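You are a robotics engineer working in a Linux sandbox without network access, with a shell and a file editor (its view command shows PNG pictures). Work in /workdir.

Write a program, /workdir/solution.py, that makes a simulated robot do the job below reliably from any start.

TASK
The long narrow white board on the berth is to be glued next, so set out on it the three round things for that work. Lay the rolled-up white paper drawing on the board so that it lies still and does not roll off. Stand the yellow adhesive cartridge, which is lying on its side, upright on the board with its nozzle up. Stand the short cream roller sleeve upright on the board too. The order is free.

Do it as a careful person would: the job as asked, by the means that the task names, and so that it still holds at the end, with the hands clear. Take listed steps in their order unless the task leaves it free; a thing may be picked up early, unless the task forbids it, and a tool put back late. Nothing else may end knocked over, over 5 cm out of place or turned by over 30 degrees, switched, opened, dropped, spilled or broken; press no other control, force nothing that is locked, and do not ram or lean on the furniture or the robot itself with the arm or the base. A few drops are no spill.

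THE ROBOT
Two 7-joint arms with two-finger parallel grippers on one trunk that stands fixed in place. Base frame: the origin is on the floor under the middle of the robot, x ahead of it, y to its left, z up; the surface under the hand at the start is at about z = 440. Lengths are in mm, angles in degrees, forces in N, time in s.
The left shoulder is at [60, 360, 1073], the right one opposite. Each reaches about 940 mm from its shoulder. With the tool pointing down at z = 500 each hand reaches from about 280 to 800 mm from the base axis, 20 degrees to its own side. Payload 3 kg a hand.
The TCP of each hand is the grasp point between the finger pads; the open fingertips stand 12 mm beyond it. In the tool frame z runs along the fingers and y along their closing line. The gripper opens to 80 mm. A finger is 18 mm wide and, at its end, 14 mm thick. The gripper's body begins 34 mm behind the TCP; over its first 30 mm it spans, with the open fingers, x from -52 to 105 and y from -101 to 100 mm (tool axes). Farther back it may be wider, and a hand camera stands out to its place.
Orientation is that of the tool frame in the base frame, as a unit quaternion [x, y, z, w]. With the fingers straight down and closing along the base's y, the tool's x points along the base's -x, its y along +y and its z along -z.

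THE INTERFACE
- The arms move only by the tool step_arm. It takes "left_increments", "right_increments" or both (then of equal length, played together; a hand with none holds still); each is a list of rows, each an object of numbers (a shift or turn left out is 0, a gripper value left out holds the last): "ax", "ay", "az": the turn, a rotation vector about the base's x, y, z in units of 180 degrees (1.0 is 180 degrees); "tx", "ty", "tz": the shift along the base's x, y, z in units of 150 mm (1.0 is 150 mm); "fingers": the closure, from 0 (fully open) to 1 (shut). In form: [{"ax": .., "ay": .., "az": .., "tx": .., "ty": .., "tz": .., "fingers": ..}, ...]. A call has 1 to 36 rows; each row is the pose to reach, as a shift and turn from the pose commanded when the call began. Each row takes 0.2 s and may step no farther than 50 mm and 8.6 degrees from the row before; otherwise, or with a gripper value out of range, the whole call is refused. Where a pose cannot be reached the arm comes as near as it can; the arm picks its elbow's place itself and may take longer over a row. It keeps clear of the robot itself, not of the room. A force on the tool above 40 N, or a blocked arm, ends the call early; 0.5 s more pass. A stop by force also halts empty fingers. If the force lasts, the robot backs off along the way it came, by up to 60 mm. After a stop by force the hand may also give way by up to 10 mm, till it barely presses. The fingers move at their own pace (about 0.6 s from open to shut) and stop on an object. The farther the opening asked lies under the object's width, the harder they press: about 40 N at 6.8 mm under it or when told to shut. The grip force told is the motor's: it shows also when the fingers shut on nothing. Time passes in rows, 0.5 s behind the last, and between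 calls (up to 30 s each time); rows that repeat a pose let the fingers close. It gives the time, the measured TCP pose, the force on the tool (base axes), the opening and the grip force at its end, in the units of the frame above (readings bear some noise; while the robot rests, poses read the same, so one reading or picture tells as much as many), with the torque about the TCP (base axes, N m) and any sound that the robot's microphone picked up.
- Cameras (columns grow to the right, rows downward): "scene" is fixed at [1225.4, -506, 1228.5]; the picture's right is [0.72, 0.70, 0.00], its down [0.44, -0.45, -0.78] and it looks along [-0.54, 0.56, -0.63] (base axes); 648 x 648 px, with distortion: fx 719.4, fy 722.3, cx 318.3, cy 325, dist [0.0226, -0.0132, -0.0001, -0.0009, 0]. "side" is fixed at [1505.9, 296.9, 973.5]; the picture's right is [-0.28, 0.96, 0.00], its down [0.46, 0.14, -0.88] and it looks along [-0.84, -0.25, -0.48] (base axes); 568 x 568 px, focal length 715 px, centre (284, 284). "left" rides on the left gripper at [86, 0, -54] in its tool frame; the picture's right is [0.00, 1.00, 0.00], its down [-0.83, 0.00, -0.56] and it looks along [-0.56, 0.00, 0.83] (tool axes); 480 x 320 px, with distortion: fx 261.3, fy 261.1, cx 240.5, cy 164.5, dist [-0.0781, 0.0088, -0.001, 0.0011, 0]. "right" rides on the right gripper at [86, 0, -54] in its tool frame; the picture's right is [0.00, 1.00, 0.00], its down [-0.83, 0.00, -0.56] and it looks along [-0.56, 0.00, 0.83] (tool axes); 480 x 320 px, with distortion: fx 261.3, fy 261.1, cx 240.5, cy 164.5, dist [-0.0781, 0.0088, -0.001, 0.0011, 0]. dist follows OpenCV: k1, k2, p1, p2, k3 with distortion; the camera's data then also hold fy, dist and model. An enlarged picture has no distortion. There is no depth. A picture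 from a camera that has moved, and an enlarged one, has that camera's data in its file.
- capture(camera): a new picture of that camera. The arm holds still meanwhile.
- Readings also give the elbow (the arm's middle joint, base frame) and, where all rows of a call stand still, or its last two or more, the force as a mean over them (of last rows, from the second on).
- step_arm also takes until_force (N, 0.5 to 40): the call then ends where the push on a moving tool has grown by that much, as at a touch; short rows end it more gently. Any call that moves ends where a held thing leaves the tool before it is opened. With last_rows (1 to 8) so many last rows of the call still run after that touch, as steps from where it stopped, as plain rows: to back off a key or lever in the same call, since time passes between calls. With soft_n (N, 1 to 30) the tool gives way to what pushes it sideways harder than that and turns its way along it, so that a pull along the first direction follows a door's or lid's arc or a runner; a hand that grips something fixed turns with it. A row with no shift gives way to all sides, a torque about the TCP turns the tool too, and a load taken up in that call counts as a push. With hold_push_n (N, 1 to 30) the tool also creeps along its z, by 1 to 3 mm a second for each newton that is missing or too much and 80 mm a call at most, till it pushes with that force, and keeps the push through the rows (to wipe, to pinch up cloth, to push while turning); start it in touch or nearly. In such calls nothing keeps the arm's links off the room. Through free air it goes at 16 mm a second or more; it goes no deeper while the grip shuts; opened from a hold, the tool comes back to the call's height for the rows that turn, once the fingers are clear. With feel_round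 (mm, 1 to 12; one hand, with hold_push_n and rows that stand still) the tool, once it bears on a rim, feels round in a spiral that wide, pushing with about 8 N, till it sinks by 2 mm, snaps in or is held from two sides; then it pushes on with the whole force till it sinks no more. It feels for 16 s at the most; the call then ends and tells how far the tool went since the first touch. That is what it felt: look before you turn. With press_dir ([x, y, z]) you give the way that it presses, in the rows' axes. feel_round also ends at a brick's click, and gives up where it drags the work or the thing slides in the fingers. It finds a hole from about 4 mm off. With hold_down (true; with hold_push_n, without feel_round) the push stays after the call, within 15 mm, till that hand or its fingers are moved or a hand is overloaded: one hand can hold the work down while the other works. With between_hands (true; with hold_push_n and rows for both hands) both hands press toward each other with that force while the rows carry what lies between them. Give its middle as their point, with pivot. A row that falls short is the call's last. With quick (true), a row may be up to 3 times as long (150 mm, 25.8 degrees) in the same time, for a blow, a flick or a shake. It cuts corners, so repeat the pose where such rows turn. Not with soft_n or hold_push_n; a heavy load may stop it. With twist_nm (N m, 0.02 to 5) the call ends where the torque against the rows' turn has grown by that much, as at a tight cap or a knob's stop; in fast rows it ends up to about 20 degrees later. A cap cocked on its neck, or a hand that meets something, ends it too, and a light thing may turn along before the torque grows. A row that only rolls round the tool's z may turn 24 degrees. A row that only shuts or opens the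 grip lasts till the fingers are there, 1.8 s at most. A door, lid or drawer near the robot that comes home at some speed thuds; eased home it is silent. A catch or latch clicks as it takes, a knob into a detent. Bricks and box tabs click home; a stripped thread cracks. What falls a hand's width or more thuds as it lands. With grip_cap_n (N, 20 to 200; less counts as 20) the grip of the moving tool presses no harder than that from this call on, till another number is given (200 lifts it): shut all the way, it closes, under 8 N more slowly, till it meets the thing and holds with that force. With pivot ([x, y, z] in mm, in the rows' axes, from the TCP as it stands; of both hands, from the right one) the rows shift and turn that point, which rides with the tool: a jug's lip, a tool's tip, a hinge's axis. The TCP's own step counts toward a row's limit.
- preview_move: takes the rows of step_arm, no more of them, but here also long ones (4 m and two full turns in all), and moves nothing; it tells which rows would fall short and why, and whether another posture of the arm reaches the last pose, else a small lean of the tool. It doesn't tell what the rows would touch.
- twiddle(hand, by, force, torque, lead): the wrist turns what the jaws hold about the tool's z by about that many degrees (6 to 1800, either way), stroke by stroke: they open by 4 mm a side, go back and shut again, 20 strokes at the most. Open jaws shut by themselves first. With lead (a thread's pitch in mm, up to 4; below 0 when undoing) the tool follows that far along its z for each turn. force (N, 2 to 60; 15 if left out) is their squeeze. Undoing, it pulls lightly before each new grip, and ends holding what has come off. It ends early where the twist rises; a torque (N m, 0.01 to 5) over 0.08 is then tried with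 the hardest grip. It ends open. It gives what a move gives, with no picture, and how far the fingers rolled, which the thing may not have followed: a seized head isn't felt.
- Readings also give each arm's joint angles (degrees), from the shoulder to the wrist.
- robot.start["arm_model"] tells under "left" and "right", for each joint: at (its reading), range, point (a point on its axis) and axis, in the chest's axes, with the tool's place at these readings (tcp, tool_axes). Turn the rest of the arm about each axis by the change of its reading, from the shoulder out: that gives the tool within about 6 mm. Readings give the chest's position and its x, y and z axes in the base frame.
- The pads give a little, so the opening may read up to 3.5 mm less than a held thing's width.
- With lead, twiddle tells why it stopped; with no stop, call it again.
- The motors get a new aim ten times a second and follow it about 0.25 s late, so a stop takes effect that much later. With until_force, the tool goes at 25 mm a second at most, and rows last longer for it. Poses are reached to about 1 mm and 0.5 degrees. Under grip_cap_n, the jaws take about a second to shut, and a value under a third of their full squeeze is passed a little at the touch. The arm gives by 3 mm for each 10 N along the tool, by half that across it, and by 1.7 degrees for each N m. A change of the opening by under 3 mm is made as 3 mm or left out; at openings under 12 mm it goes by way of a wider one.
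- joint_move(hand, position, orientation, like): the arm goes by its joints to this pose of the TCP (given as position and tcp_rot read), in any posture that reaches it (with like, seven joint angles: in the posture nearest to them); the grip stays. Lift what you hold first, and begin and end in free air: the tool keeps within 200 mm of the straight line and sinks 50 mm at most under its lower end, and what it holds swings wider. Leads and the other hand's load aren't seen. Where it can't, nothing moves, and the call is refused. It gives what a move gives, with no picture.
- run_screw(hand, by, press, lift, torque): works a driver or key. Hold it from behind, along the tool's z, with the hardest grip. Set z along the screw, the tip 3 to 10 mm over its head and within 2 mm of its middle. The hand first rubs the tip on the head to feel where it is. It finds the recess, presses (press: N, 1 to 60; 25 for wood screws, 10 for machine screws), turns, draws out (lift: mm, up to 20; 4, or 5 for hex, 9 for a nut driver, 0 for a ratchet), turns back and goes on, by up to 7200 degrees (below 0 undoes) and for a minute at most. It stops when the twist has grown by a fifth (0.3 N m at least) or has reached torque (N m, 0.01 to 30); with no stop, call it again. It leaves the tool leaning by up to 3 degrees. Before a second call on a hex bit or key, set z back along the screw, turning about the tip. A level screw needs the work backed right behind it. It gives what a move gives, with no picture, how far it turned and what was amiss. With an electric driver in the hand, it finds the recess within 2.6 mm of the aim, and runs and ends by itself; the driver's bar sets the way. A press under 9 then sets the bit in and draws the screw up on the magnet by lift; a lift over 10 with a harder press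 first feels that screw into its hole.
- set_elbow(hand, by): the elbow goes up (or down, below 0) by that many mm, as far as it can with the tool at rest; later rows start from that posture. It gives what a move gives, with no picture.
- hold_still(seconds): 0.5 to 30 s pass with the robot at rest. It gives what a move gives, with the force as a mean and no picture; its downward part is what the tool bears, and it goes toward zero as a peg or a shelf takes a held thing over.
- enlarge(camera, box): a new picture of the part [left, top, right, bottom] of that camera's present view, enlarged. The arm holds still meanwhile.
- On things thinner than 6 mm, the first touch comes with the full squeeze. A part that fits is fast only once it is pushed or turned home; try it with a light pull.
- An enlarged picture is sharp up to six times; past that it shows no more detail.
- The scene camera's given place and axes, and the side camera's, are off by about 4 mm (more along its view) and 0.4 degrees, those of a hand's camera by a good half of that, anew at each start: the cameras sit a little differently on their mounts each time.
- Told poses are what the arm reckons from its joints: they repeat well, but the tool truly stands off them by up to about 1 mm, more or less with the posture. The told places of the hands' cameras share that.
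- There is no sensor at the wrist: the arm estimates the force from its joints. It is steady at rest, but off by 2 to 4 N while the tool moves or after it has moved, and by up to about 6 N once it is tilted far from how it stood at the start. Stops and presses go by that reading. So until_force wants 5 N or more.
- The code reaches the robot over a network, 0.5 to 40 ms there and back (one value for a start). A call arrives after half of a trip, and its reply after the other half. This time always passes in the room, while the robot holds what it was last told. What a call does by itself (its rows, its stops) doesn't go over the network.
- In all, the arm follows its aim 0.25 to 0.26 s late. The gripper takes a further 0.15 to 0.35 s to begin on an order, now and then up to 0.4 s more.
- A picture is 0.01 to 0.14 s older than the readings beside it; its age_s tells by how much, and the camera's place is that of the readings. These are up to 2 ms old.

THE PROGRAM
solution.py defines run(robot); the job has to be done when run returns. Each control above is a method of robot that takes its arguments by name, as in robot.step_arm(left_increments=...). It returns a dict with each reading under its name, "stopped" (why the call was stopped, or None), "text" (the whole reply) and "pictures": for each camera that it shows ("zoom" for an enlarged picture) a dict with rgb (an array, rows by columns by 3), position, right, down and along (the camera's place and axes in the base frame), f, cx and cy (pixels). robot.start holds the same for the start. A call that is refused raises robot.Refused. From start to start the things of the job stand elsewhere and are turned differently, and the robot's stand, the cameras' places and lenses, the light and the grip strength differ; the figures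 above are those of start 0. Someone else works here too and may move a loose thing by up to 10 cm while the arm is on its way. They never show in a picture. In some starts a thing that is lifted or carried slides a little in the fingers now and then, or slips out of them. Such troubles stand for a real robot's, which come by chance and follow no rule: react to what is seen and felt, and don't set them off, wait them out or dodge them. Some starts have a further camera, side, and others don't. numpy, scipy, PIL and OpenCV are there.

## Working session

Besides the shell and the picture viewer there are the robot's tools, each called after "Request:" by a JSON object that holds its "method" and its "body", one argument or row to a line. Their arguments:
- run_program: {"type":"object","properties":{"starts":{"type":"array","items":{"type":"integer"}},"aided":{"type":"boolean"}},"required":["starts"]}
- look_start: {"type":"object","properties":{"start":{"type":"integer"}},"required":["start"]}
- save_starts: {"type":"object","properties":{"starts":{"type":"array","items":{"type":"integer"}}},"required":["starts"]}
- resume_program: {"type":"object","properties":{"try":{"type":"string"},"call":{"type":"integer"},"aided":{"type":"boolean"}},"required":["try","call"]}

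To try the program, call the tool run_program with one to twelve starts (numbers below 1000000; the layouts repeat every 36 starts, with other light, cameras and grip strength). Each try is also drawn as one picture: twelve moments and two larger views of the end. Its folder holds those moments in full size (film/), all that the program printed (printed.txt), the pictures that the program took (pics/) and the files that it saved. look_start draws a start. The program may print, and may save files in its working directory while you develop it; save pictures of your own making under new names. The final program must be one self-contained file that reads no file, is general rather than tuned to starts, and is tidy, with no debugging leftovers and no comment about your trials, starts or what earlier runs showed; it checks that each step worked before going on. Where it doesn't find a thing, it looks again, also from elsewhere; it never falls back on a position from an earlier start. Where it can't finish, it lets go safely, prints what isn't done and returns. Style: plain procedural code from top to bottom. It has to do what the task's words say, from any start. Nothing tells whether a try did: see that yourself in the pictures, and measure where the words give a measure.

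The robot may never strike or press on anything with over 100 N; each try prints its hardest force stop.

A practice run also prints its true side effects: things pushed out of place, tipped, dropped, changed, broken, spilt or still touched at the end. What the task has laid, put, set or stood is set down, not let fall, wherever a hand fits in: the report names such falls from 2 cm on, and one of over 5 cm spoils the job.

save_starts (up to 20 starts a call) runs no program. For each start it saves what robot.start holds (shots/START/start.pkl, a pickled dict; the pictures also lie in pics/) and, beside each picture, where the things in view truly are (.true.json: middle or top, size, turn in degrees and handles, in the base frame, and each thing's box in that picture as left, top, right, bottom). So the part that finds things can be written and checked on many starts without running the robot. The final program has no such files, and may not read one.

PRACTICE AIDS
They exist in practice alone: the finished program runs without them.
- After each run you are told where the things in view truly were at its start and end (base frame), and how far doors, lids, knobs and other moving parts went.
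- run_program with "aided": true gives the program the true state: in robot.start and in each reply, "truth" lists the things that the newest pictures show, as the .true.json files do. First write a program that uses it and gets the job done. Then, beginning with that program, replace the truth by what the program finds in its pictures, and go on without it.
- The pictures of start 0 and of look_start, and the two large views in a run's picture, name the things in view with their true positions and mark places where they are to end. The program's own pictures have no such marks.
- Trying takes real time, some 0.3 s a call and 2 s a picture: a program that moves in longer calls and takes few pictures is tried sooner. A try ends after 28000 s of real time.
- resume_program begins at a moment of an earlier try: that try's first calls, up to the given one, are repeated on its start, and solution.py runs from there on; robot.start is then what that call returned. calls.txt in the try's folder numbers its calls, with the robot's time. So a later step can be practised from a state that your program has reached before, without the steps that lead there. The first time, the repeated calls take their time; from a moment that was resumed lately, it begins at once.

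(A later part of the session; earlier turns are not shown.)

```bash
cd /workdir && cat src/c_room.py && cat src/b_see.py
```

```text
# ---------------------------------------------------------------- what is in the way

GRID_CORNER, GRID_STEP, GRID_SHAPE = np.array([50.0, -750.0, BERTH_Z + 4]), 10.0, (105, 175, 70)


def cord_map(view):
    """Two maps: nearness to a thin dark line, and whether such a line could be seen there."""
    light, free = view['maps'][..., 2], view['maps'][..., 3]
    behind = cv2.morphologyEx(light, cv2.MORPH_CLOSE, np.ones((15, 15)))
    line = (behind - light > 0.55) & (light < -0.8) & (view['maps'][..., 0] < 0.15) & (free > 0)
    line &= ~ndimage.binary_dilation(ndimage.binary_erosion(line, np.ones((8, 8))), np.ones((17, 17)))
    distance = cv2.distanceTransform((~line).astype(np.uint8), cv2.DIST_L2, 3)
    return np.dstack([1 / (1 + (distance / 7) ** 2), ramp(behind, -1.1, -0.4) * free]).astype(np.float32), line


def cord_points(rows, lengths):
    """Points of cords that leave the berth at x, y toward a yaw and hang with a given radius of bend."""
    bend = np.abs(rows[:, 3:]) + 1e-3
    run, rise = bend * np.arcsinh(lengths / bend), np.hypot(bend, np.maximum(lengths, 0)) - bend
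    foot = np.c_[rows[:, :2], np.full(len(rows), BERTH_Z + 3)]
    return foot[:, None] + run[..., None] * direction(rows[:, 2])[:, None] + rise[..., None] * UP


def trail_points(foot, yaw, rows, lengths):
    """Points of cords that lie on the berth, from a foot on. A row holds a turn and five shifts to the side."""
    aside = rows[:, 1:] @ np.array([np.interp(lengths, np.linspace(0, lengths[-1], 5), one) for one in np.eye(5)])
    way = direction(yaw + rows[:, :1])
    return foot + lengths[:, None] * way + aside[..., None] * np.cross(UP, way)


def find_cord(board, views):
    """Points along a cord that hangs down across the board and trails on over the berth; none if none shows."""
    maps, lines = zip(*[cord_map(view) for view in views])

    def agreement(points):
        near, seen = np.stack([sample(view, points, image) for view, image in zip(views, maps)], axis=1)
        return ((near * seen).sum(axis=0) / (seen.sum(axis=0) + 1.5)) ** 2

    def cost(rows):
        points = cord_points(rows, np.linspace(0, 520, 27))
        along, across = on_board(board, points)
        crosses = (across[:, 0] * across[:, -1] < 0) & (np.abs(along).max(axis=1) < BOARD_LENGTH / 2)
        hanging = ramp(points[..., 2], BERTH_Z - 20, BERTH_Z + 50)
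        return ramp(rows[:, 3], 240, 500) - crosses * (hanging * agreement(points)).mean(axis=1)

    feet = np.vstack([cast(view, np.argwhere(line)[::5, ::-1], BERTH_Z + 3) for view, line in zip(views, lines)
                      if line.any()] + [np.array([[500.0, 0.0, BERTH_Z]])])
    feet = np.unique(np.round(feet[in_workspace(feet), :2] / 16), axis=0) * 16
    feet = feet[np.argsort(-agreement(np.c_[feet, np.full(len(feet), BERTH_Z + 3)]))[:200]]
    rows = np.array([(*foot, yaw, bend) for foot in feet
                     for yaw in np.radians(np.arange(0, 360, 10)) for bend in (120, 200)])
    values, fits = np.concatenate([cost(part) for part in np.array_split(rows, 10)]), []
    for _ in range(8):
        best = rows[np.argmin(values)]
        fits.append(minimise(cost, best, [15, 15, 0.1, 30], rounds=10))
        values[(np.linalg.norm(rows[:, :2] - best[:2], axis=1) < 40) & (np.cos(rows[:, 2] - best[2]) > 0.95)] = 0
    row, value = min(fits, key=lambda fit: fit[1])
    if value > -0.08:
        return np.zeros((0, 3))
    hanging = cord_points(row[None], np.arange(0, 1000, 5.0))[0]

    def trail_cost(rows):
        points = trail_points(hanging[0], row[2] + np.pi, rows, np.linspace(0, 480, 49))
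        return (np.diff(rows[:, 1:], 2) ** 2).sum(axis=1) / 40000 - agreement(points).mean(axis=1)

    rows = np.array([[turned, shift, 0, 0, 0, 0] for turned in np.radians(np.arange(-70, 71, 2)) for shift in (-15, 0, 15)])
    trail, _ = minimise(trail_cost, rows[np.argmin(trail_cost(rows))], [0.03] + [12] * 5, rounds=10)
    return np.vstack([trail_points(hanging[0], row[2] + np.pi, trail[None], np.arange(0, 481, 5.0))[0, ::-1], hanging])


def cord_crossing(job, centre, axis):
    """The point at which the cord on the berth may be caught in the roll, and its way there, from the plug; or None."""
    trail = job['cord'][job['cord'][:, 2] < BERTH_Z + 30] * [1, 1, 0] + centre[2] * UP
    gaps = thing_gap(dict(name='roll', centre=centre, axis=unit(axis * [1, 1, 0])), trail)
    if gaps.min(initial=np.inf) > 18:
        return None
    nearest, half = np.argmin(gaps), SHAPES['roll']['half']
    before, after = trail[np.clip([nearest - 25, nearest + 15], 0, len(trail) - 1)]
    return centre + np.clip(dot(trail[nearest] - centre, axis), -half, half) * axis, unit(after - before)


def clutter_map(view):
    """Two maps: too dark or too coloured for the bare berth, and seen."""
    s = np.moveaxis(view['maps'], 2, 0)
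    odd = np.maximum(ramp(s[2], -0.8, -1.2), ramp(np.maximum(np.abs(s[0]), np.abs(s[1])), 0.22, 0.35))
    return np.dstack([cv2.dilate(odd, np.ones((5, 5))), s[3] * (1 - is_yellow(s))]).astype(np.float32)


def in_rail(board, views, points):
    """Which points lie in or behind the low rail beyond the board's near end; it shows by the blue tape on its top."""
    def line(rows):
        normals = turn(rows[:, 1:] * UP) @ board['axis']
        return board['centre'] * [1, 1, 0] + (BERTH_Z + RAIL_HEIGHT) * UP - rows[:, :1] * normals, normals

    def cost(rows):
        middles, normals = (part[:, None] for part in line(rows))
        top = middles + np.linspace(-500, 500, 51)[:, None] * np.cross(UP, normals)
        tape, inside = (np.stack([sample(view, top + by * normals) for view in views], axis=1) for by in (-6, 6))
        seen = tape[3] * inside[3] * np.array([1.0 if view['camera'] in HANDS else 0.2 for view in views])[:, None, None]
        return -(seen * (is_blue(tape) - 0.7 * is_blue(inside))).sum(axis=(0, 2)) / (seen.sum(axis=(0, 2)) + 20)

    row, value = minimise(cost, [BOARD_LENGTH / 2 + 50, 0], [40, 0.1], count=200)
    middles, normals = line(row[None])
    return (dot(points - middles[0], normals[0]) < 0) & (points[..., 2] < BERTH_Z + RAIL_HEIGHT) & (value < -0.1)


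def distance_grid(filled):
    if not filled.any():
        return np.full(GRID_SHAPE, 1000.0, np.float32)
    return (ndimage.distance_transform_edt(~filled) * GRID_STEP).astype(np.float32)


def map_room(job, views):
    """Distance grids for the hanging cord and for whatever no picture shows to be bare berth.

    Such clutter is taken to reach 70 mm up. The side of the board from which nothing is fetched
    gets no close look, so the hands keep 130 mm above all of it.
    """
    job['cord'] = find_cord(job['board'], views)
    cells = np.round((job['cord'] - GRID_CORNER) / GRID_STEP).astype(int)
    filled = np.zeros(GRID_SHAPE, bool)
    filled[tuple(cells[((cells >= 0) & (cells < GRID_SHAPE)).all(axis=1)].T)] = True
    job['cord grid'] = distance_grid(filled)

    points = GRID_CORNER + GRID_STEP * np.moveaxis(np.indices((*GRID_SHAPE[:2], 13), np.float32), 0, -1)
    odd, seen = np.stack([sample(view, points, clutter_map(view)) for view in views], axis=1)
    clutter = ((odd * seen).sum(axis=0) > 0.75 * seen.sum(axis=0)) & (seen.sum(axis=0) > 1.5)
    along, across = on_board(job['board'], points)
    clutter &= (np.abs(along) > BOARD_LENGTH / 2 + 10) | (np.abs(across) > BOARD_WIDTH / 2 + 30)
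    clutter &= (points[..., 2] < BERTH_Z + 70) & ndimage.maximum_filter(clutter[..., :3].any(axis=2), 3)[..., None]
    for pose in job['things'].values():
        clutter &= thing_gap(pose, points) > 14
    clutter[..., 2:] &= ndimage.binary_opening(clutter, np.ones((2, 2, 3)))[..., 2:]
    side = np.sign(sum(on_board(job['board'], pose['centre'])[1] for pose in job['things'].values()))
    filled = np.zeros(GRID_SHAPE, bool)
    filled[..., :13] = clutter | in_rail(job['board'], views, points) | (-side * across > BOARD_WIDTH / 2 + 68)
    job['clutter grid'] = distance_grid(filled)


def grid_gap(grid, points):
    cells = np.moveaxis((points - GRID_CORNER) / GRID_STEP, -1, 0)
    return ndimage.map_coordinates(grid, cells, order=1, mode='nearest') - 3


def box_gap(*beyond):
    """Distance to a box, from how far points lie beyond each pair of its faces."""
    return np.sqrt(sum(np.maximum(part, 0) ** 2 for part in beyond)) + np.minimum(np.maximum.reduce(beyond), 0)


def ground_gap(board, points):
    along, across = on_board(board, points)
    return np.minimum(points[..., 2] - BERTH_Z, box_gap(np.abs(along) - BOARD_LENGTH / 2,
                                                        np.abs(across) - BOARD_WIDTH / 2, points[..., 2] - BOARD_Z))


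def thing_gap(pose, points):
    offset, shape = points - pose['centre'], SHAPES[pose['name']]
    along = dot(offset, pose['axis'])
    return box_gap(np.abs(along) - shape['half'],
                   np.sqrt(np.maximum(dot(offset, offset) - along ** 2, 0)) - shape['radius'])


def robot_gap(hand, points):
    """Distance to the other arm, which waits at its rest, and to the plate that the arms stand on."""
    gap = box_gap(points[..., 0] - 170, np.abs(points[..., 1]) - 480, np.abs(points[..., 2] - 710) - 30)
    for height, radius in ((80, 110), (230, 80), (340, 80)):
        gap = np.minimum(gap, np.linalg.norm(points - REST[HANDS[hand == 'right']] - height * UP, axis=-1) - radius)
    return gap


def crowding(job, hand, centres, radii, skip=None):
    """A cost for sets of balls: 0 with room to spare, 1 to 3 at a touch. The thing named in skip is left out."""
    def worst(gaps, wanted):
        return lack((gaps - radii).min(axis=-1), wanted)

    cost = 2 * worst(grid_gap(job['cord grid'], centres), 35) + worst(grid_gap(job['clutter grid'], centres), 18)
    for name, pose in job['things'].items():
        if name != skip:
            cost += 3 * worst(thing_gap(pose, centres), 35)
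    return cost + 2 * worst(robot_gap(hand, centres), 40)


# ---------------------------------------------------------------- pictures

def project(view, points):
    """Pixels of points; those behind or far beside the camera fall outside the picture."""
    axes = np.array([view['right'], view['down'], view['along']], np.float32)
    local = (points - view['position']).astype(np.float32) @ axes.T
    depth = np.maximum(local[..., 2], 1e-3)
    x, y = np.clip(local[..., 0] / depth, -9, 9), np.clip(local[..., 1] / depth, -9, 9)
    r = np.minimum(x * x + y * y, 2.0)
    k1, k2, p1, p2, k3 = (float(k) for k in view['dist'])
    gain = 1 + r * (k1 + r * (k2 + r * k3))
    return np.stack([view['f'] * (x * gain + 2 * p1 * x * y + p2 * (r + 2 * x * x)) + view['cx'],
                     view['fy'] * (y * gain + 2 * p2 * x * y + p1 * (r + 2 * y * y)) + view['cy']],
                    axis=-1).astype(np.float32)


def cast(view, pixels, height):
    """Where the rays through pixels meet a level plane (very far off if they miss it)."""
    matrix = np.array([[view['f'], 0, view['cx']], [0, view['fy'], view['cy']], [0, 0, 1]])
    flat = cv2.undistortPoints(np.array(pixels, float).reshape(-1, 1, 2), matrix, view['dist'])[:, 0]
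    rays = view['along'] + flat[:, :1] * view['right'] + flat[:, 1:] * view['down']
    return view['position'] + rays * ((height - view['position'][2]) / np.minimum(rays[:, 2:], -1e-3))


def sample(view, points, image=None):
    """Values of a picture's maps at points, with the channels first."""
    image = view['maps'] if image is None else image
    pixels = project(view, points).reshape(-1, 2)
    padded = np.vstack([pixels, np.zeros((-len(pixels) % 1024, 2), np.float32)]).reshape(-1, 1024, 2)
    values = cv2.remap(image, padded, None, cv2.INTER_LINEAR).reshape(padded.size // 2, -1)[:len(pixels)]
    return np.ascontiguousarray(values.T).reshape(-1, *points.shape[:-1])


def pixel_size(view, point):
    return max(dot(point - view['position'], view['along']), 40.0) / view['f']


def blank_balls(view, mask, centres, radii):
    for centre, radius, pixel in zip(centres, radii, project(view, centres)):
        depth = dot(centre - view['position'], view['along'])
        if depth > radius and np.linalg.norm(centre - view['position']) < 2 * depth:
            cv2.circle(mask, (int(pixel[0]), int(pixel[1])), int(1.15 * radius * view['f'] / depth) + 2, 0, -1)


def robot_free(job, view):
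    """1 where the picture is not covered by the robot."""
    free = np.ones(view['rgb'].shape[:2], np.uint8)
    for hand in HANDS:
        if hand != view['camera']:
            blank_balls(view, free, *whole_arm_balls(job, hand))
            continue
        place, frame = pose_of(job, hand)
        for side in (-1, 1):
            corners = np.array([(x, side * (opening_of(job, hand) / 2 + y), z) for x in (-11, 11) for y, z in
                                ((-2, 13), (17, 13), (-2, -12), (28, -22), (3, -36), (34, -36))])
            cv2.fillConvexPoly(free, cv2.convexHull(project(view, place + corners @ frame.T).astype(np.int32)), 0)
    return free


def make_view(job, camera, picture):
    """A picture with four maps: red over green, green over blue, lightness (all against the berth) and free."""
    view = {key: np.array(picture[key], float) for key in ('position', 'right', 'down', 'along')}
    view.update(camera=camera, rgb=picture['rgb'], f=float(picture['f']), fy=float(picture.get('fy', picture['f'])),
                cx=float(picture['cx']), cy=float(picture['cy']), slack=6.0 if camera in HANDS else 12.0,
                dist=np.zeros(5) if picture.get('dist') is None else np.array(picture['dist'], float))
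    view['position'] += job['camera shifts'].get(camera, 0.0)
    rgb = view['rgb'].astype(np.float32)
    soft = np.log(cv2.GaussianBlur(rgb, (0, 0), 0.9) + 6)
    light = np.log(cv2.GaussianBlur(rgb.mean(axis=2), (0, 0), 0.6) + 6)
    maps = np.dstack([soft[..., 0] - soft[..., 1], soft[..., 1] - soft[..., 2], light, robot_free(job, view)])
    plain = (np.abs(maps[..., :2]).max(axis=2) < 0.2) & (light > np.log(80)) & (maps[..., 3] > 0)
    maps[..., :2] *= 1 + 1.2 * ramp(np.exp(light) - 6, 185, 245)[..., None]        # bright colours come out paler
    burnt = ramp(rgb.min(axis=2), 240, 254)
    neutral = np.median(maps[plain & (burnt == 0)], axis=0) if (plain & (burnt == 0)).sum() > 500 else [0, 0, 5.1]
    maps[..., :2] -= (1 - burnt[..., None]) * neutral[:2]
    maps[..., 2] -= neutral[2]
    view['maps'] = maps.astype(np.float32)
    return view


def is_yellow(s):
    return ramp(s[1], 0.3, 0.6) * ramp(s[1] - s[0], 0.1, 0.35)


def is_red(s):
    return ramp(s[0], 0.3, 0.55) * ramp(s[0] - s[1], -0.1, 0.15)


def is_cream(s):
    return ramp(s[1], 0.05, 0.13) * ramp(s[1] - s[0], 0.02, 0.08) * ramp(s[1], 0.45, 0.33) * ramp(s[2], -1.8, -1.3)


def is_white(s):
    return ramp(np.hypot(s[0] + 0.02, s[1] + 0.01), 0.13, 0.05) * ramp(s[2], -1.5, -0.9)


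def is_blue(s):
    return ramp(s[0], -0.25, -0.45) * ramp(s[1], -0.1, -0.25) * ramp(s[2], -1.9, -1.4)


def is_brown(s):
    return ramp(s[0], 0.06, 0.15) * ramp(s[1], 0.01, 0.08) * ramp(s[0], 0.5, 0.35) * ramp(s[1], 0.45, 0.3)
< truncated lines 285-311 >
...is=1, keepdims=True), unit(beside)[:, None]
    sideways = np.cross(axes[:, None], facing)

    def radial(angle):
        return np.cos(angle)[..., None] * facing + np.sin(angle)[..., None] * sideways

    def skin(along, angle):
        along, angle = np.broadcast_arrays(along, angle)
        return centres[:, None] + along[..., None] * axes[:, None] + radius * radial(angle)

    return height, distance, np.arccos(np.minimum(radius / distance, 0.99)), radial, skin


def held_match(view, centres, axes, reach):
    """Agreement of poses of the cartridge with a picture from close by, in which its rims mirror the room."""
    *_, graze, _, skin = seen_barrels(view, centres, axes, SHAPES['cartridge']['radius'] - 0.3)
    rims = skin(np.tile(np.linspace(-10, 100, 30), 2), graze * np.repeat([-1, 1], 30))
    inner, outer, seen = across_edge(view, rims, axes[:, None], centres, reach)
    step = sum(((inner[i] - outer[i]) / scale) ** 2 for i, scale in enumerate((0.15, 0.15, 0.3)))
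    outline = step / (1 + step) * (1 - np.maximum(is_yellow(outer), is_red(outer)))
    steps, around = reach * np.tile([1.0, 2.0, 0.7, 1.5], 2), graze * np.linspace(-0.6, 0.6, 8)
    red, yellow = (sample(view, skin(SHAPES['cartridge']['band'][0] + way * steps, around)) for way in (1, -1))
    band = ramp(red[0] - red[1] - yellow[0] + yellow[1], 0.1, 0.5) * red[3] * yellow[3]
    return 0.6 * (outline * seen).sum(axis=1) / (seen.sum(axis=1) + 4) + 0.4 * band.mean(axis=1)


def cylinder_clues(view, name, centres, axes, reach):
    """For many poses of a thing: a list of (share, agreement from 0 to 1, seen from 0 to 1)."""
    shape, axis = SHAPES[name], axes[:, None]
    radius, low, high = shape['radius'] - 1.2, shape['barrel'][0] + 1.2, shape['barrel'][1] - 1.2    # blur slims it
    height, distance, graze, radial, skin = seen_barrels(view, centres, axes, radius)

    def flanks(stations):
        angles = graze * np.repeat([-1, 1], len(stations))
        return across_edge(view, skin(np.tile(stations, 2), angles), axis, centres, reach)

    stations = np.linspace(low + 6, high - 6, 16)
    sides = flanks(stations)
    fan, ends_at = np.tile(np.linspace(-0.75, 0.75, 8), 2), np.repeat([low, high], 8)
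    faces_us = (height - ends_at) * np.sign(ends_at) > 0
    angles = np.where(faces_us, np.pi + fan * (np.pi - graze), fan * graze)
    ends = across_edge(view, skin(ends_at, angles), radial(angles + np.pi / 2), centres, reach)
    body = sample(view, skin(np.repeat(stations[::3], 3), graze * np.tile([-0.5, 0.0, 0.5], 6)))
    around = graze * np.array([-0.55, -0.2, 0.2, 0.55])

    if name == 'sleeve':
        end = centres[:, None] + np.sign(height)[..., None] * high * axis
        bore = sample(view, end + np.linspace(-0.6, 0.6, 7)[:, None] * radius * radial(np.pi / 2))
        shows = ramp((np.abs(height) - high) / distance, 0.2, 0.5)
        hole = ramp(bore[2].max(axis=1) - bore[2][:, 1:-1].min(axis=1), 0.15, 0.6)[:, None]
        clues = [(share, ramp(is_cream(inner) - is_cream(outer), 0.0, 0.7), seen)
                 for share, (inner, outer, seen) in ((0.4, sides), (0.3, ends))]
        return clues + [(0.15, is_cream(body), body[3]), (0.15, hole, shows * bore[3].min(axis=1, keepdims=True))]
    if name == 'cartridge':
        def side_on(along):                      # the glossy barrel pales where it is seen along its length
            return ramp(np.arctan2(distance, np.abs(height - along)), 0.45, 0.8)

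        clues = [(share, np.maximum(is_yellow(inner), is_red(inner)) * (1 - is_yellow(outer)), seen * shows)
                 for share, (inner, outer, seen), shows in ((0.45, sides, side_on(np.tile(stations, 2))),
                                                            (0.1, ends, side_on(ends_at)),
                                                            (0.9, ends, faces_us * (1 - side_on(ends_at))))]
        clues.append((0.2, np.maximum(is_yellow(body), is_red(body)), body[3] * side_on(np.repeat(stations[::3], 3))))
        for share, edge, way in ((0.2, shape['band'][0], 1), (0.05, shape['band'][1], -1)):
            steps = way * min(reach, 9) * np.array([0.5, 1.0, 0.35, 0.75])
            red, yellow = sample(view, skin(edge + steps, around)), sample(view, skin(edge - steps, around))
            clues.append((share, is_red(red) * is_yellow(yellow), red[3] * yellow[3] * side_on(edge)))
        return clues
    beyond = flanks(np.array([low - 32, low - 24, low - 16, high + 16, high + 24, high + 32]))
    clues = [(0.45, is_white(sides[0]) * contrast(*sides[:2]), sides[2]), (0.1, contrast(*ends[:2]), ends[2]),
             (0.1, 1 - contrast(*beyond[:2]), beyond[2]), (0.08, is_white(body), body[3])]
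    shifts = np.r_[-reach - 6, reach + 6, np.arange(-(reach // 4), reach // 4 + 1) * 3]
    band = np.stack([sample(view, skin(shape['band'] + shift, around)) for shift in shifts], axis=1)
    warmth = band[0] + band[1]
    stripe = ramp(warmth[2:].max(axis=0) - warmth[:2].max(axis=0), 0.03, 0.22)
    return clues + [(0.27, stripe * is_white(band[:, 0]) * is_white(band[:, 1]), band[3].min(axis=0))]


def board_clues(view, centres, axes, reach):
    """The same for poses of the board: a white top with edges all round and brown sawn sides."""
    along, across = axes[:, None], np.cross(UP, axes)[:, None]
    clues = []
    for share, tangent, normal, length, width, count in ((0.33, along, across, BOARD_LENGTH, BOARD_WIDTH, 20),
                                                         (0.07, across, along, BOARD_WIDTH, BOARD_LENGTH, 4)):
        stations = ((np.arange(count) + 0.5) / count - 0.5)[:, None] * length
        for out in (normal, -normal):
            edge = centres[:, None] + stations * tangent + out * width / 2
            inner, outer, seen = across_edge(view, edge, tangent, centres, reach)
            shows = ramp(dot(unit(view['position'] - edge), out), 0.05, 0.2)
            side = sample(view, edge - UP * BOARD_THICKNESS / 2)
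            agreement = contrast(inner, outer) * (1 - shows * (1 - 0.5 * is_brown(side) - 0.5 * is_brown(outer)))
            clues.append((share, is_white(inner) * agreement, seen))
    top = sample(view, centres[:, None] + np.linspace(-0.45, 0.45, 15)[:, None] * BOARD_LENGTH * along)
    return clues + [(0.2, is_white(top) * ramp(top[2], -1.3, -0.3), top[3])]


def match(views, name, centres, axes, fine=None, prior=0.28):
    """Agreement of poses with the pictures, from 0 to 1; it tends to the prior where little is seen.

    Edges may be off by each camera's slack, or by about as many mm as fine says.
    """
    total, weight = np.zeros((2, len(centres)))
    for view in views:
        size = pixel_size(view, centres.mean(axis=0))
        reach = max(2.5 * size, fine) if fine else view['slack']
        clues = (board_clues(view, centres, axes, reach) if name == 'board'
                 else cylinder_clues(view, name, centres, axes, reach))
        trust = 1.0 if view['camera'] in HANDS else 0.6
        for share, agreement, seen in clues:
            total += trust * share * (agreement * seen).mean(axis=1)
            weight += trust * share * seen.mean(axis=1)
    return (total + 0.18 * prior) / (weight + 0.18)


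# ---------------------------------------------------------------- finding the board and the things

SURE = 0.56                                      # a match above this is taken as a sighting


def in_workspace(points):
    return (points[:, 0] > 0) & (np.hypot(points[:, 0], points[:, 1]) < 1150)


def on_board(board, points):
    """Points along and across the board, from its middle."""
    offset = points - board['centre']
    return dot(offset, board['axis']), dot(offset, np.cross(UP, board['axis']))


def support_height(board, points):
    along, across = on_board(board, points)
    return np.where((np.abs(along) < BOARD_LENGTH / 2) & (np.abs(across) < BOARD_WIDTH / 2), BOARD_Z, BERTH_Z)


def poses_from(job, name, standing, rows):
    """Poses at rest for rows of x, y, yaw and pitch; the board's axis points away from the robot."""
    centres = np.c_[rows[:, :2], np.full(len(rows), BOARD_Z)]
    if name == 'board':
        axes = direction(rows[:, 2])
        return centres, axes * np.where(dot(axes, centres) < 0, -1, 1)[:, None]
    shape = SHAPES[name]
    if standing:
        centres[:, 2] = support_height(job['board'], centres) + shape['half']
        return centres, np.tile(UP, (len(rows), 1))
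    axes = direction(rows[:, 2], rows[:, 3])
    offsets = np.linspace(*shape['barrel'], 15)[:, None] * axes[:, None]
    ground = support_height(job['board'], centres[:, None] + offsets)
    centres[:, 2] = (ground - offsets[..., 2]).max(axis=1) + shape['radius'] * np.cos(rows[:, 3])
    return centres, axes


def resting_pose(job, name, standing, row):
    centres, axes = poses_from(job, name, standing, row[None])
    return dict(name=name, standing=standing, row=row, centre=centres[0], axis=axes[0], lost=False)


def refine(job, views, name, standing, row, fine=None):
    """The best pose at rest near a guess."""
    def cost(rows):
        slant = 0.25 * np.abs(rows[:, 3]) if name == 'roll' else 0.6 * np.abs(rows[:, 3])
        return slant - match(views, name, *poses_from(job, name, standing, rows), fine)

    spread = np.array([12, 12, 0.02, 0] if name == 'board' else [8, 8, 0, 0] if standing else [8, 8, 0.1, 0.06])
    row, _ = minimise(cost, row, spread * (0.35 if fine else 1.0), rounds=8 if fine else 6, count=100)
    pose = resting_pose(job, name, standing, row)
    return dict(pose, match=match(views, name, pose['centre'][None], pose['axis'][None])[0])


def board_guesses(view):
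    """Rows for the board beside each long border between white and brown."""
    maps = np.moveaxis(view['maps'], 2, 0)
    brown = (is_brown(maps) > 0.5).astype(np.uint8)
    border = (cv2.dilate(brown, np.ones((3, 3))) > brown) & (maps[3] > 0) & (maps[2] > -0.8)
    lines = cv2.HoughLinesP(border.astype(np.uint8), 1, np.pi / 360, 35, minLineLength=60, maxLineGap=12)
    rows = []
    for line in [] if lines is None else lines[:40]:
        ends = cast(view, line.reshape(2, 2), BOARD_Z)
        if in_workspace(ends).any():
            axis = unit(ends[1] - ends[0])
            away = np.cross(UP, axis) * np.sign(dot(np.cross(UP, axis), ends[0] - view['position']))
            rows += [np.r_[(ends.mean(axis=0) + away * BOARD_WIDTH / 2 + axis * slide)[:2],
                           np.arctan2(axis[1], axis[0]), 0.0] for slide in range(-300, 301, 100)]
    return [(False, row) for row in rows if in_workspace(row[None])[0]]


def thing_guesses(view, name):
    """Rows for a thing, lying and standing, at each patch of its colour (the roll: of its rubber band)."""
    maps, shape = np.moveaxis(view['maps'], 2, 0), SHAPES[name]
    middle = cast(view, [view['cx'], view['cy']], BERTH_Z)[0]
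    size = min(pixel_size(view, middle), 2.5)
    if name == 'roll':
        warmth, box = maps[0] + maps[1], np.ones((int(14 / size) | 1,) * 2)
        around = cv2.morphologyEx(warmth, cv2.MORPH_OPEN, box)
        mask = (warmth - around > 0.1) & (np.abs(around + 0.04) < 0.1) & (maps[2] > -1.4) & (maps[0] > 0.04)
        limits = (25, 700)
    else:
        colour = is_yellow(maps) if name == 'cartridge' else is_cream(maps)
        mask = cv2.morphologyEx((colour > 0.5).astype(np.uint8), cv2.MORPH_OPEN, np.ones((int(8 / size) | 1,) * 2)) > 0
        limits = (600, 40000) if name == 'cartridge' else (200, 12000)
    _, _, stats, middles = cv2.connectedComponentsWithStats((mask & (maps[3] > 0)).astype(np.uint8))
    guesses = []
    for index in 1 + np.argsort(-stats[1:, 4])[:40]:
        for ground in (BERTH_Z, BOARD_Z):
            spot = cast(view, middles[index], ground + shape['radius'] * (1.7 if name == 'roll' else 1.0))
            if not (in_workspace(spot)[0] and limits[0] < stats[index, 4] * pixel_size(view, spot[0]) ** 2 < limits[1]):
                continue
            slides = dict(roll=[-22], sleeve=[0], cartridge=[-20, 25, 65])[name]
            guesses += [(False, np.r_[(spot[0] + slide * direction(yaw))[:2], yaw, 0.0])
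                        for yaw in np.radians(np.arange(0, 360, 10)) for slide in slides]
            if shape['stands']:
                guesses += [(True, np.r_[cast(view, middles[index], ground + share * shape['half'])[0, :2], 0.0, 0.0])
                            for share in (0.5, 0.75, 1.0, 1.25, 1.5)]
    return guesses


def slide_board(views, board):
    """The board's row, slid along itself until sharp cross edges lie at its ends and none between them."""
    step, half = 4.0, int(BOARD_LENGTH / 8)
    stations = np.arange(-2 * half, 2 * half + 1) * step
    lanes = np.linspace(-0.35, 0.35, 5)[:, None, None] * BOARD_WIDTH * np.cross(UP, board['axis'])
    points = board['centre'] + stations[:, None] * board['axis'] + lanes
    value = np.zeros(2 * half + 1)
    for view in views:
        ahead, behind = sample(view, points + step * board['axis']), sample(view, points - step * board['axis'])
        edge = np.sort(contrast(ahead, behind) * ahead[3] * behind[3], axis=0)[1] ** 2
        ends = ndimage.gaussian_filter1d(ndimage.maximum_filter1d(edge, 3), view['slack'] / 8)
        inside = np.convolve(edge, np.ones(2 * half - 9), 'same')[half:-half]
        value += ends[:2 * half + 1] + ends[2 * half:] - 0.2 * inside
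    return board['row'] + np.r_[stations[half + np.argmax(value)] * board['axis'][:2], 0, 0]


def search(job, views, name):
    """The likely poses of the board or of a thing anywhere in these pictures."""
    guesses = [guess for view in views
               for guess in (board_guesses(view) if name == 'board' else thing_guesses(view, name))]
    found = []
    for standing in (False, True):
        rows = np.array([row for stands, row in guesses if stands == standing]).reshape(-1, 4)
        if len(rows):
            values = match(views, name, *poses_from(job, name, standing, rows))
            for _ in range(2 if standing else 4):
                best = rows[np.argmax(values)]
                if values.max() > 0.2:
                    pose = refine(job, views, name, standing, best)
                    found.append(refine(job, views, name, False, slide_board(views, pose), 3.0)
                                 if name == 'board' else pose)
                alike = (np.linalg.norm(rows[:, :2] - best[:2], axis=1) < 30) & (np.cos(rows[:, 2] - best[2]) > 0.9)
                values[alike] = -1
    return found


def camera_shift(job, view):
    """By how much a fixed camera must sit aside, for its picture to agree with what is known."""
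    across = np.array([view['right'], view['down']])

    def cost(rows):
        values = [match([view], pose['name'], pose['centre'] - rows @ across, np.tile(pose['axis'], (len(rows), 1)), 5.0)
                  for pose in [job['board'], *job['things'].values()]]
        return 0.004 * np.linalg.norm(rows, axis=1) - sum(values)

    return minimise(cost, [0, 0], [12, 12], rounds=6)[0] @ across
```

```bash
cd /workdir; cat build.sh; cat dev/hook.py; cat dev/mock.py; cat dev/mockall.sh; cat dev/edit.py
```

```text
#!/bin/sh
cd /workdir
cat src/a_base.py src/b_see.py src/c_room.py src/d_plan.py src/e_act.py > out/final.py
if [ "$1" = final ]; then cp out/final.py solution.py; else cat out/final.py dev/hook.py > solution.py; fi
python3 -m py_compile solution.py && wc -l out/final.py


# ======================= development hook (not part of the final program)
import pickle as _pk, time as _tm
_LOG = dict(views=[], events=[])
_T0 = _tm.time(); _LAST = []
def _r(x, n=0):
    return np.round(np.asarray(x, float), n).tolist() if n else np.round(np.asarray(x, float)).astype(int).tolist()
def _ps(p):
    if not p: return str(p)
    return f"{p['name']}{'^' if p.get('standing') else '_'} {_r(p['centre'])} ax{_r(p['axis'],2)} m{p.get('match',0):.2f}"
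def _say(job, *a):
    print(f"[{job['reading']['t']:.0f}|{_tm.time()-_T0:.0f}]", *a)
def _wrap(name, after):
    f = globals()[name]
    def g(*a, **k):
        r = f(*a, **k); after(r, *a, **k); return r
    globals()[name] = g
def _mv(v, job, camera, picture):
    v['id'] = len(_LOG['views']); _LAST[:] = [v]
    rd = {k: x for k, x in job['reading'].items() if k not in ('pictures', 'text', 'truth')}
    _LOG['views'].append(dict(camera=camera, picture=dict(picture), reading=rd, held=job['held'], shifts=dict(job['camera shifts']), truth=job.get('truth')))
def _ids(views): return [v['id'] for v in views]
def _ev(kind, job, **k):
    _LOG['events'].append(dict(kind=kind, t=job['reading']['t'], board=job.get('board'), things=dict(job['things']), held=job['held'], cord=job.get('cord'), **k))
def _loc(r, job, name, views):
    _say(job, 'locate', name, _ids(views), _ps(r), '' if r or name not in job['things'] else 'LOST' if job['things'][name]['lost'] else 'kept'); _ev('locate', job, name=name, views=_ids(views), result=r)
def _stock(r, job, views):
    _say(job, 'stock', r, _ps(job.get('board')))
def _room(r, job, views):
    _say(job, 'cord', _r(job['cord'][[0, 97, 157]]) if len(job['cord']) else None, {k: _r(v) for k, v in job['camera shifts'].items()}); _ev('stock', job, views=_ids(views))
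def _fh(r, job, hand):
    if job['held']['name'] != 'cartridge': return
    _c, _a = held_pose(job, hand); r = held_match(_LAST[0], _c[None], _a[None], 1.0)[0]
    views = [dict(id=len(_LOG['views']) - 1)]
    h = job['held']; _say(job, 'hold', _ids(views), f'm{r:.2f}', _r(h['centre'], 1), 'ang %.1f' % np.degrees(np.arctan2(h['axis'][0], h['axis'][2]))); _ev('hold', job, hand=hand, views=_ids(views))
def _send(r, job, hand, places, frames, opening=None, **o):
    d = job['reading']; p, F = pose_of(job, hand)
    _say(job, ' send', hand[0], len(places), _r(p), 'z', _r(F[:, 2], 1), 'e%.0f' % np.linalg.norm(p - places[-1]), 'q', _r(d[hand + '_joint angles']), 'w', d[hand + '_gripper_width'], 'g', round(d[hand + '_grip_force']), 'F', _r(d[hand + '_contact_force']), (d['stopped'] or '')[:90], *[(k, v) for k, v in d.items() if ('sound' in k or 'heard' in k) and v])
def _gs(r, job, name):
    _say(job, 'grasps', name, [(g['hand'][0], float(round(g['cost'], 2)), _r(g['hold']['centre']), _r(g['frame'][:, 2], 1), _r(g['frame'][:, 0], 1)) for g in r[:2]])
def _pl(r, job, hand):
    _say(job, 'placings', [(float(round(g['cost'], 2)), _r(on_board(job['board'], g['centre'])[0]), _r(g['frame'][:, 2], 1), _r(g['frame'][:, 0], 1)) for g in r[:2]])
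def _rt(r, job, goal):
    hand, place = goal['hand'], goal['place'] + goal['hover']
    _say(job, ' route', hand[0], _r(place), 'cost %.2f' % r[2], 'top', _r(r[0][:, 2].max()))
for _n, _f in (('shed_cord', lambda r, job, *a: _say(job, 'shed', r, _r(a[1]), _r(a[2], 2))), ('nudge', lambda r, job, *a: _say(job, 'nudged')), ('locate_board', lambda r, job, *a: r and _say(job, 'BOARD', _ps(job['board']))), ('make_view', _mv), ('locate', _loc), ('take_stock', _stock), ('map_room', _room), ('fit_hold', _fh), ('send', _send), ('choose_grasps', _gs), ('choose_placings', _pl), ('plan_route', _rt)):
    _wrap(_n, _f)
_run = run
def run(robot):
    import traceback
    _LOG['start'] = {k: v for k, v in robot.start.items() if k != 'pictures'}
    try:
        _run(robot)
    except Exception:
        traceback.print_exc(file=__import__('sys').stdout)
    finally:
        for v in _LOG['views']:
            v['picture']['rgb'] = cv2.imencode('.png', np.ascontiguousarray(v['picture']['rgb']))[1]
        _pk.dump(_LOG, open('log.pkl', 'wb'))
        print(' ' * 3000)
"""Kinematic mock: real survey (room maps), true things of any layout, no pictures."""
import sys; sys.path.insert(0,'/workdir/dev')
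import os; os.environ['OPENBLAS_NUM_THREADS']='1'
import lg
from lg import *
G=vars(lg)
SURVEYS={(650,186):['009_start0','009_start17'],(700,136):['009_start7','009_start43','009_start11','009_start9'],(399,591):['009_start13'],(700,186):['009_start14'],(650,136):['009_start32','009_start34']}
class Robot:
    Refused=KeyboardInterrupt
    def __init__(s,job,boxes): s.job=job; s.gaps={}; s.boxes=boxes; s.rows=0; s.thing=None; s.margin=99; s.start=dict(pictures={}); s.short=0
    def hold_still(s,**k): return s.job['reading']
    def step_arm(s,**k):
        job=s.job; hand='left' if 'left_increments' in k else 'right'; arm=job['arms'][hand]; r=dict(job['reading']); r['stopped']=None
        p0,F0=pose_of(job,hand); q=joints_of(job,hand)[None]
        for row in k[hand+'_increments']:
            p=p0+150*np.array([row[c] for c in('tx','ty','tz')]); F=turn(np.pi*np.array([row[c] for c in('ax','ay','az')]))@F0
            for _ in range(5): q,e=joint_step(arm,q,p,F); q=np.clip(q,*arm['range'].T)
            s.short=max(s.short,e[0]); s.margin=min(s.margin,np.degrees(np.minimum(q-arm['range'][:,0],arm['range'][:,1]-q).min()))
            tp,tF,_,_=forward(arm,q); s.rows+=1
            if 'fingers' in row: r[hand+'_gripper_width']=max(80*(1-row['fingers']),2*SHAPES[s.thing]['radius']-2 if s.thing else 0)
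            r[hand+'_position']=tp[0].tolist(); r[hand+'_tcp_rot']=Rotation.from_matrix(tF[0]).as_quat().tolist(); r[hand+'_joint angles']=np.degrees(q[0]).tolist()
            j=dict(job,reading=r); c,R=whole_arm_balls(j,hand)
            if job['held']:
                hc,ha=held_pose(j,hand); tc,tR=thing_balls(job['held']['name'],hc,ha)
                if (ground_gap(job['board'],tc)-tR).min()>20 or on_board(job['board'],hc)[1]>-40: c,R=np.vstack([c,tc]),np.r_[R,tR]
            g=dict(cord=(np.linalg.norm(c[:,None]-job['cord'],axis=2).min(1)-R-3).min())
            for n,t in job['things'].items():
                if n!=s.thing: g['things']=min(g.get('things',999),(thing_gap(t,c)-R).min())
            al,ac=on_board(s.tb,c)
            for n,(a0,a1,c0,c1,z) in s.boxes.items(): g[n]=(box_gap(np.abs(al-(a0+a1)/2)-(a1-a0)/2,np.abs(ac-(c0+c1)/2)-(c1-c0)/2,c[:,2]-z)-R).min()
            for n,v in g.items():
                if v<s.gaps.get(n,(999,))[0]: s.gaps[n]=(v,(s.thing or 'P')[0]+('+' if job['held'] else '-')+(f'{np.round(tp[0]).astype(int).tolist()}' if v<3 else ''))
            if k.get('until_force')==5 and job['held'] and hc[2]<=goal_centres(job,s.thing,0.)[2]+0.5: r['stopped']='touch'; break
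        return r
def trial(s,verbose=False,mod=None):
    T=load(s)[1]; bc=tuple(np.round(T['board'][0][:2]).astype(int)); key=bc if bc in SURVEYS else (bc[0],136)
    own=[n for n in SURVEYS[key] if n.endswith(f'start{s}')]
    L=getrun(own[0] if own else SURVEYS[key][s%len(SURVEYS[key])]); e=[e for e in L['events'] if e['kind']=='stock'][-1]
    job=getjob(L,e); job['reading']=L['end']; job.update({'failed grasps':[],'camera shifts':{}}); job['reading']=dict(job['reading'],left_grip_force=9,right_grip_force=9)
    b=job['board']=dict(job['board']); b['axis']=b['axis']*np.sign(b['axis']@b['centre'])
    map_room(job,[getview(L,i) for i in e['views']])
    d=np.r_[np.array(bc)-key,0]; b['centre']=b['centre']+d; job['cord']=job['cord']+d
    for g in('cord grid','clutter grid'): job[g]=np.roll(job[g],int(d[1]/10),axis=1)
    def tp(k): c,a=T[k]; return resting_pose(job,k,k=='sleeve',np.r_[c[:2],np.arctan2(a[1],a[0]),0.])
    job['things']={k:tp(k) for k in SHAPES}
    if mod: mod(job)
    R=job['robot']=Robot(job,dict(crate=(-385,-15,122,400,565),rail=(-515,-485,-540,500,500),clamp=(-420,-310,-250,-90,460),socket=(-390,-290,-665,-565,503))); R.tb=dict(centre=T['board'][0],axis=T['board'][1])
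    G['take_views']=lambda *a,**k:[]; G['locate']=lambda job,name,views:job['things'].get(name); G['fit_hold']=lambda *a:1; G['locate_board']=lambda *a:False
    out=[]; t0=time.time()
    def spy(n,f):
        o=G.setdefault('_o_'+n,G[n])
        def g(*a,**k): r=o(*a,**k); f(r,*a); return r
        G[n]=g
    rd=lambda v:np.round(v,1).tolist()
    spy('plan_route',lambda r,job,goal:out.append(f'r{r[2]:.1f}'))
    spy('choose_grasps',lambda r,job,name:out.append(f"| {name[0].upper()} {r[0]['hand'][0]}{r[0]['cost']:.1f}"+(f" h{rd(r[0]['hold']['centre'])} z{rd(r[0]['frame'][:,2])} x{rd(r[0]['frame'][:,0])}" if verbose else '') if r else f'| {name} none'))
    spy('choose_placings',lambda r,job,hand:out.append(f"@{on_board(job['board'],r[0]['centre'])[0]:.0f} {r[0]['cost']:.1f}"+(f" z{rd(r[0]['frame'][:,2])} x{rd(r[0]['frame'][:,0])}" if verbose else '') if r else '@none'))
    spy('shed_cord',lambda r,*a:out.append(f"shed{r}z{rd(pose_of(job,a[1])[1][:,2])}"))
    def nd(r,job,name):
        out.append('NUDGE'); p=job['things'][name]; w=unit(np.cross(UP,p['axis'])); w*=np.sign(w@b['axis']); job['things'][name]=resting_pose(job,name,False,p['row']+np.r_[85*w[:2],0,0])
    spy('nudge',nd)
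    for name in job['things']: weigh_up(job,name)
    for name in SHAPES:
        for _ in range(3):
            if name in job['things'] and not is_set_out(job,name): R.thing=name; G['set_out'](job,name,_+1)
    R.thing=None
    for h in HANDS: park(job,h)
    print(f'{s:2d}',''.join('Y' if is_set_out(job,k) else 'n' for k in SHAPES),*out,'||',*[f'{k[:4]}{v[0]:.0f}{v[1]}' for k,v in R.gaps.items() if v[0]<25],f'mg{R.margin:.0f} sh{R.short:.0f} rows{R.rows} {time.time()-t0:.0f}s',flush=True)
    return job
if __name__=='__main__':
    for s in sys.argv[2:]: trial(int(s),sys.argv[1]=='v')
#!/bin/bash
cd /workdir; m=$1; shift
a=(); b=(); i=0; for s in "$@"; do if ((i++%2)); then b+=($s); else a+=($s); fi; done
python3 dev/mock.py $m ${a[@]} > out/m1.txt 2>&1 & python3 dev/mock.py $m ${b[@]} > out/m2.txt 2>&1; wait; cat out/m1.txt out/m2.txt | sort -n
def sub(path, pairs):
    s=open(path).read()
    for a,b in pairs:
        if isinstance(a,tuple):
            i=s.index(a[0]); j=s.index(a[1],i) if a[1] else len(s); s=s[:i]+b+s[j:]
        else:
            assert a in s,(path,a); s=s.replace(a,b)
    open(path,'w').write(s)
```

View /workdir/start0/pics/000_scene.png

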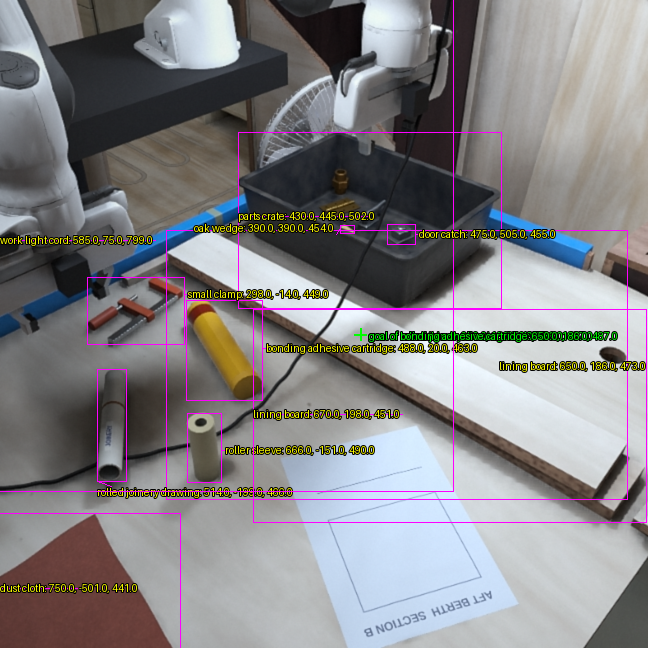

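View /workdir/start0/pics/000_side.png

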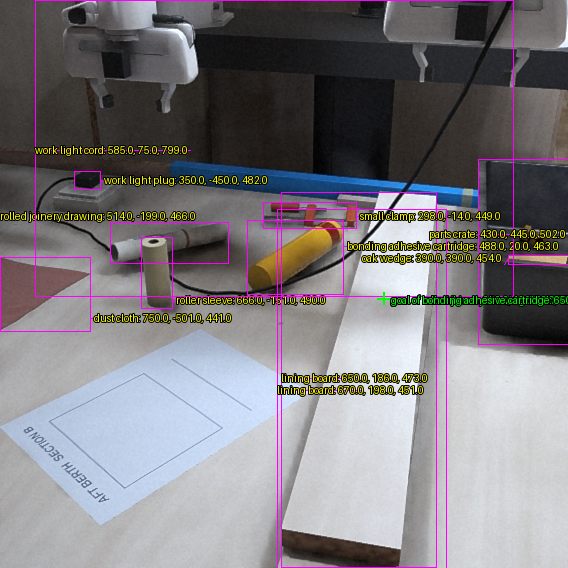

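```bash
cd /workdir && cp -r src out/src_ctx6 && ls runs | tail -30 && cat dev/t_lay.py | head -30; cat dev/pl.sh; cat dev/film.py
```

```text
017_start95
018_start87
019_start87
020_start87
021_start80
022_start108
022_start112
022_start116
022_start121
022_start123
022_start131
023_start123
024_start108
025_start110
025_start113
025_start117
025_start120
025_start125
025_start126
025_start127
025_start128
025_start130
025_start137
025_start144
025_start159
026_start128
027_start128
028_start159
029_start126
030_start108
import sys; sys.path.insert(0,'/workdir/dev')
from lg import *
for s in sorted(SHOTS,key=lambda s:(s%36,s)):
    d,T=load(s)
    if 'board' not in T: print(s,'noboard'); continue
    b=dict(centre=T['board'][0],axis=T['board'][1]*np.sign(T['board'][1]@T['board'][0]))
    f=lambda k:(f"{np.round(on_board(b,T[k][0])).astype(int).tolist()} z{T[k][0][2]:.0f}"+('' if k=='sleeve' else f" {np.degrees(np.arctan2(T[k][1][1],T[k][1][0])):.0f}")) if k in T else '?'
    print(f'{s%36:2d} {s:5d}',np.round(b['centre'][:2]).astype(int),'S' if 'side' in d['pictures'] else '-','R',f('roll'),'S',f('sleeve'),'C',f('cartridge'))
#!/bin/bash
# compact log: pl.sh RUN T0 T1
grep -v '^ *$' /workdir/runs/$1/printed.txt | awk -F'[][|]' -v a=$2 -v b=$3 '($2>=a && $2<=b) || $0 !~ /^\[/' | sed -E 's/\|[0-9]+\]/]/; s/, /,/g; s/ q \[[^]]*\]//; s/-0\.0([],])/0\1/g; s/([[,])0\.0([],])/\10\2/g; s/stopped in row ([0-9]+) \((left|right) hand\)/STOP\1/; s/the force on the tool chang.*/force/; s/  +/ /g; s/locate (....)[a-z]* \[([0-9]+)[0-9,]*\] [a-z]*/loc \1 v\2 /' | cut -c1-${4:-150}
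import sys,glob,cv2,numpy as np
rows=[]
for a in sys.argv[1:]:
    r,ids=a.split(':'); fs=sorted(glob.glob(f'/workdir/runs/{r}/film/*.png'))
    for i in map(int,ids.split(',')):
        im=cv2.resize(cv2.imread(fs[i]),(380,380),interpolation=cv2.INTER_AREA); im=(255*(im/255.)**0.8).astype(np.uint8)
        cv2.putText(im,r[9:]+' '+fs[i].split('/')[-1][3:-4],(3,18),0,0.6,(0,0,255),2); rows.append(im)
while len(rows)%4: rows.append(rows[0]*0)
cv2.imwrite('/workdir/out/a.png',np.vstack([np.hstack(rows[i:i+4]) for i in range(0,len(rows),4)]))
```

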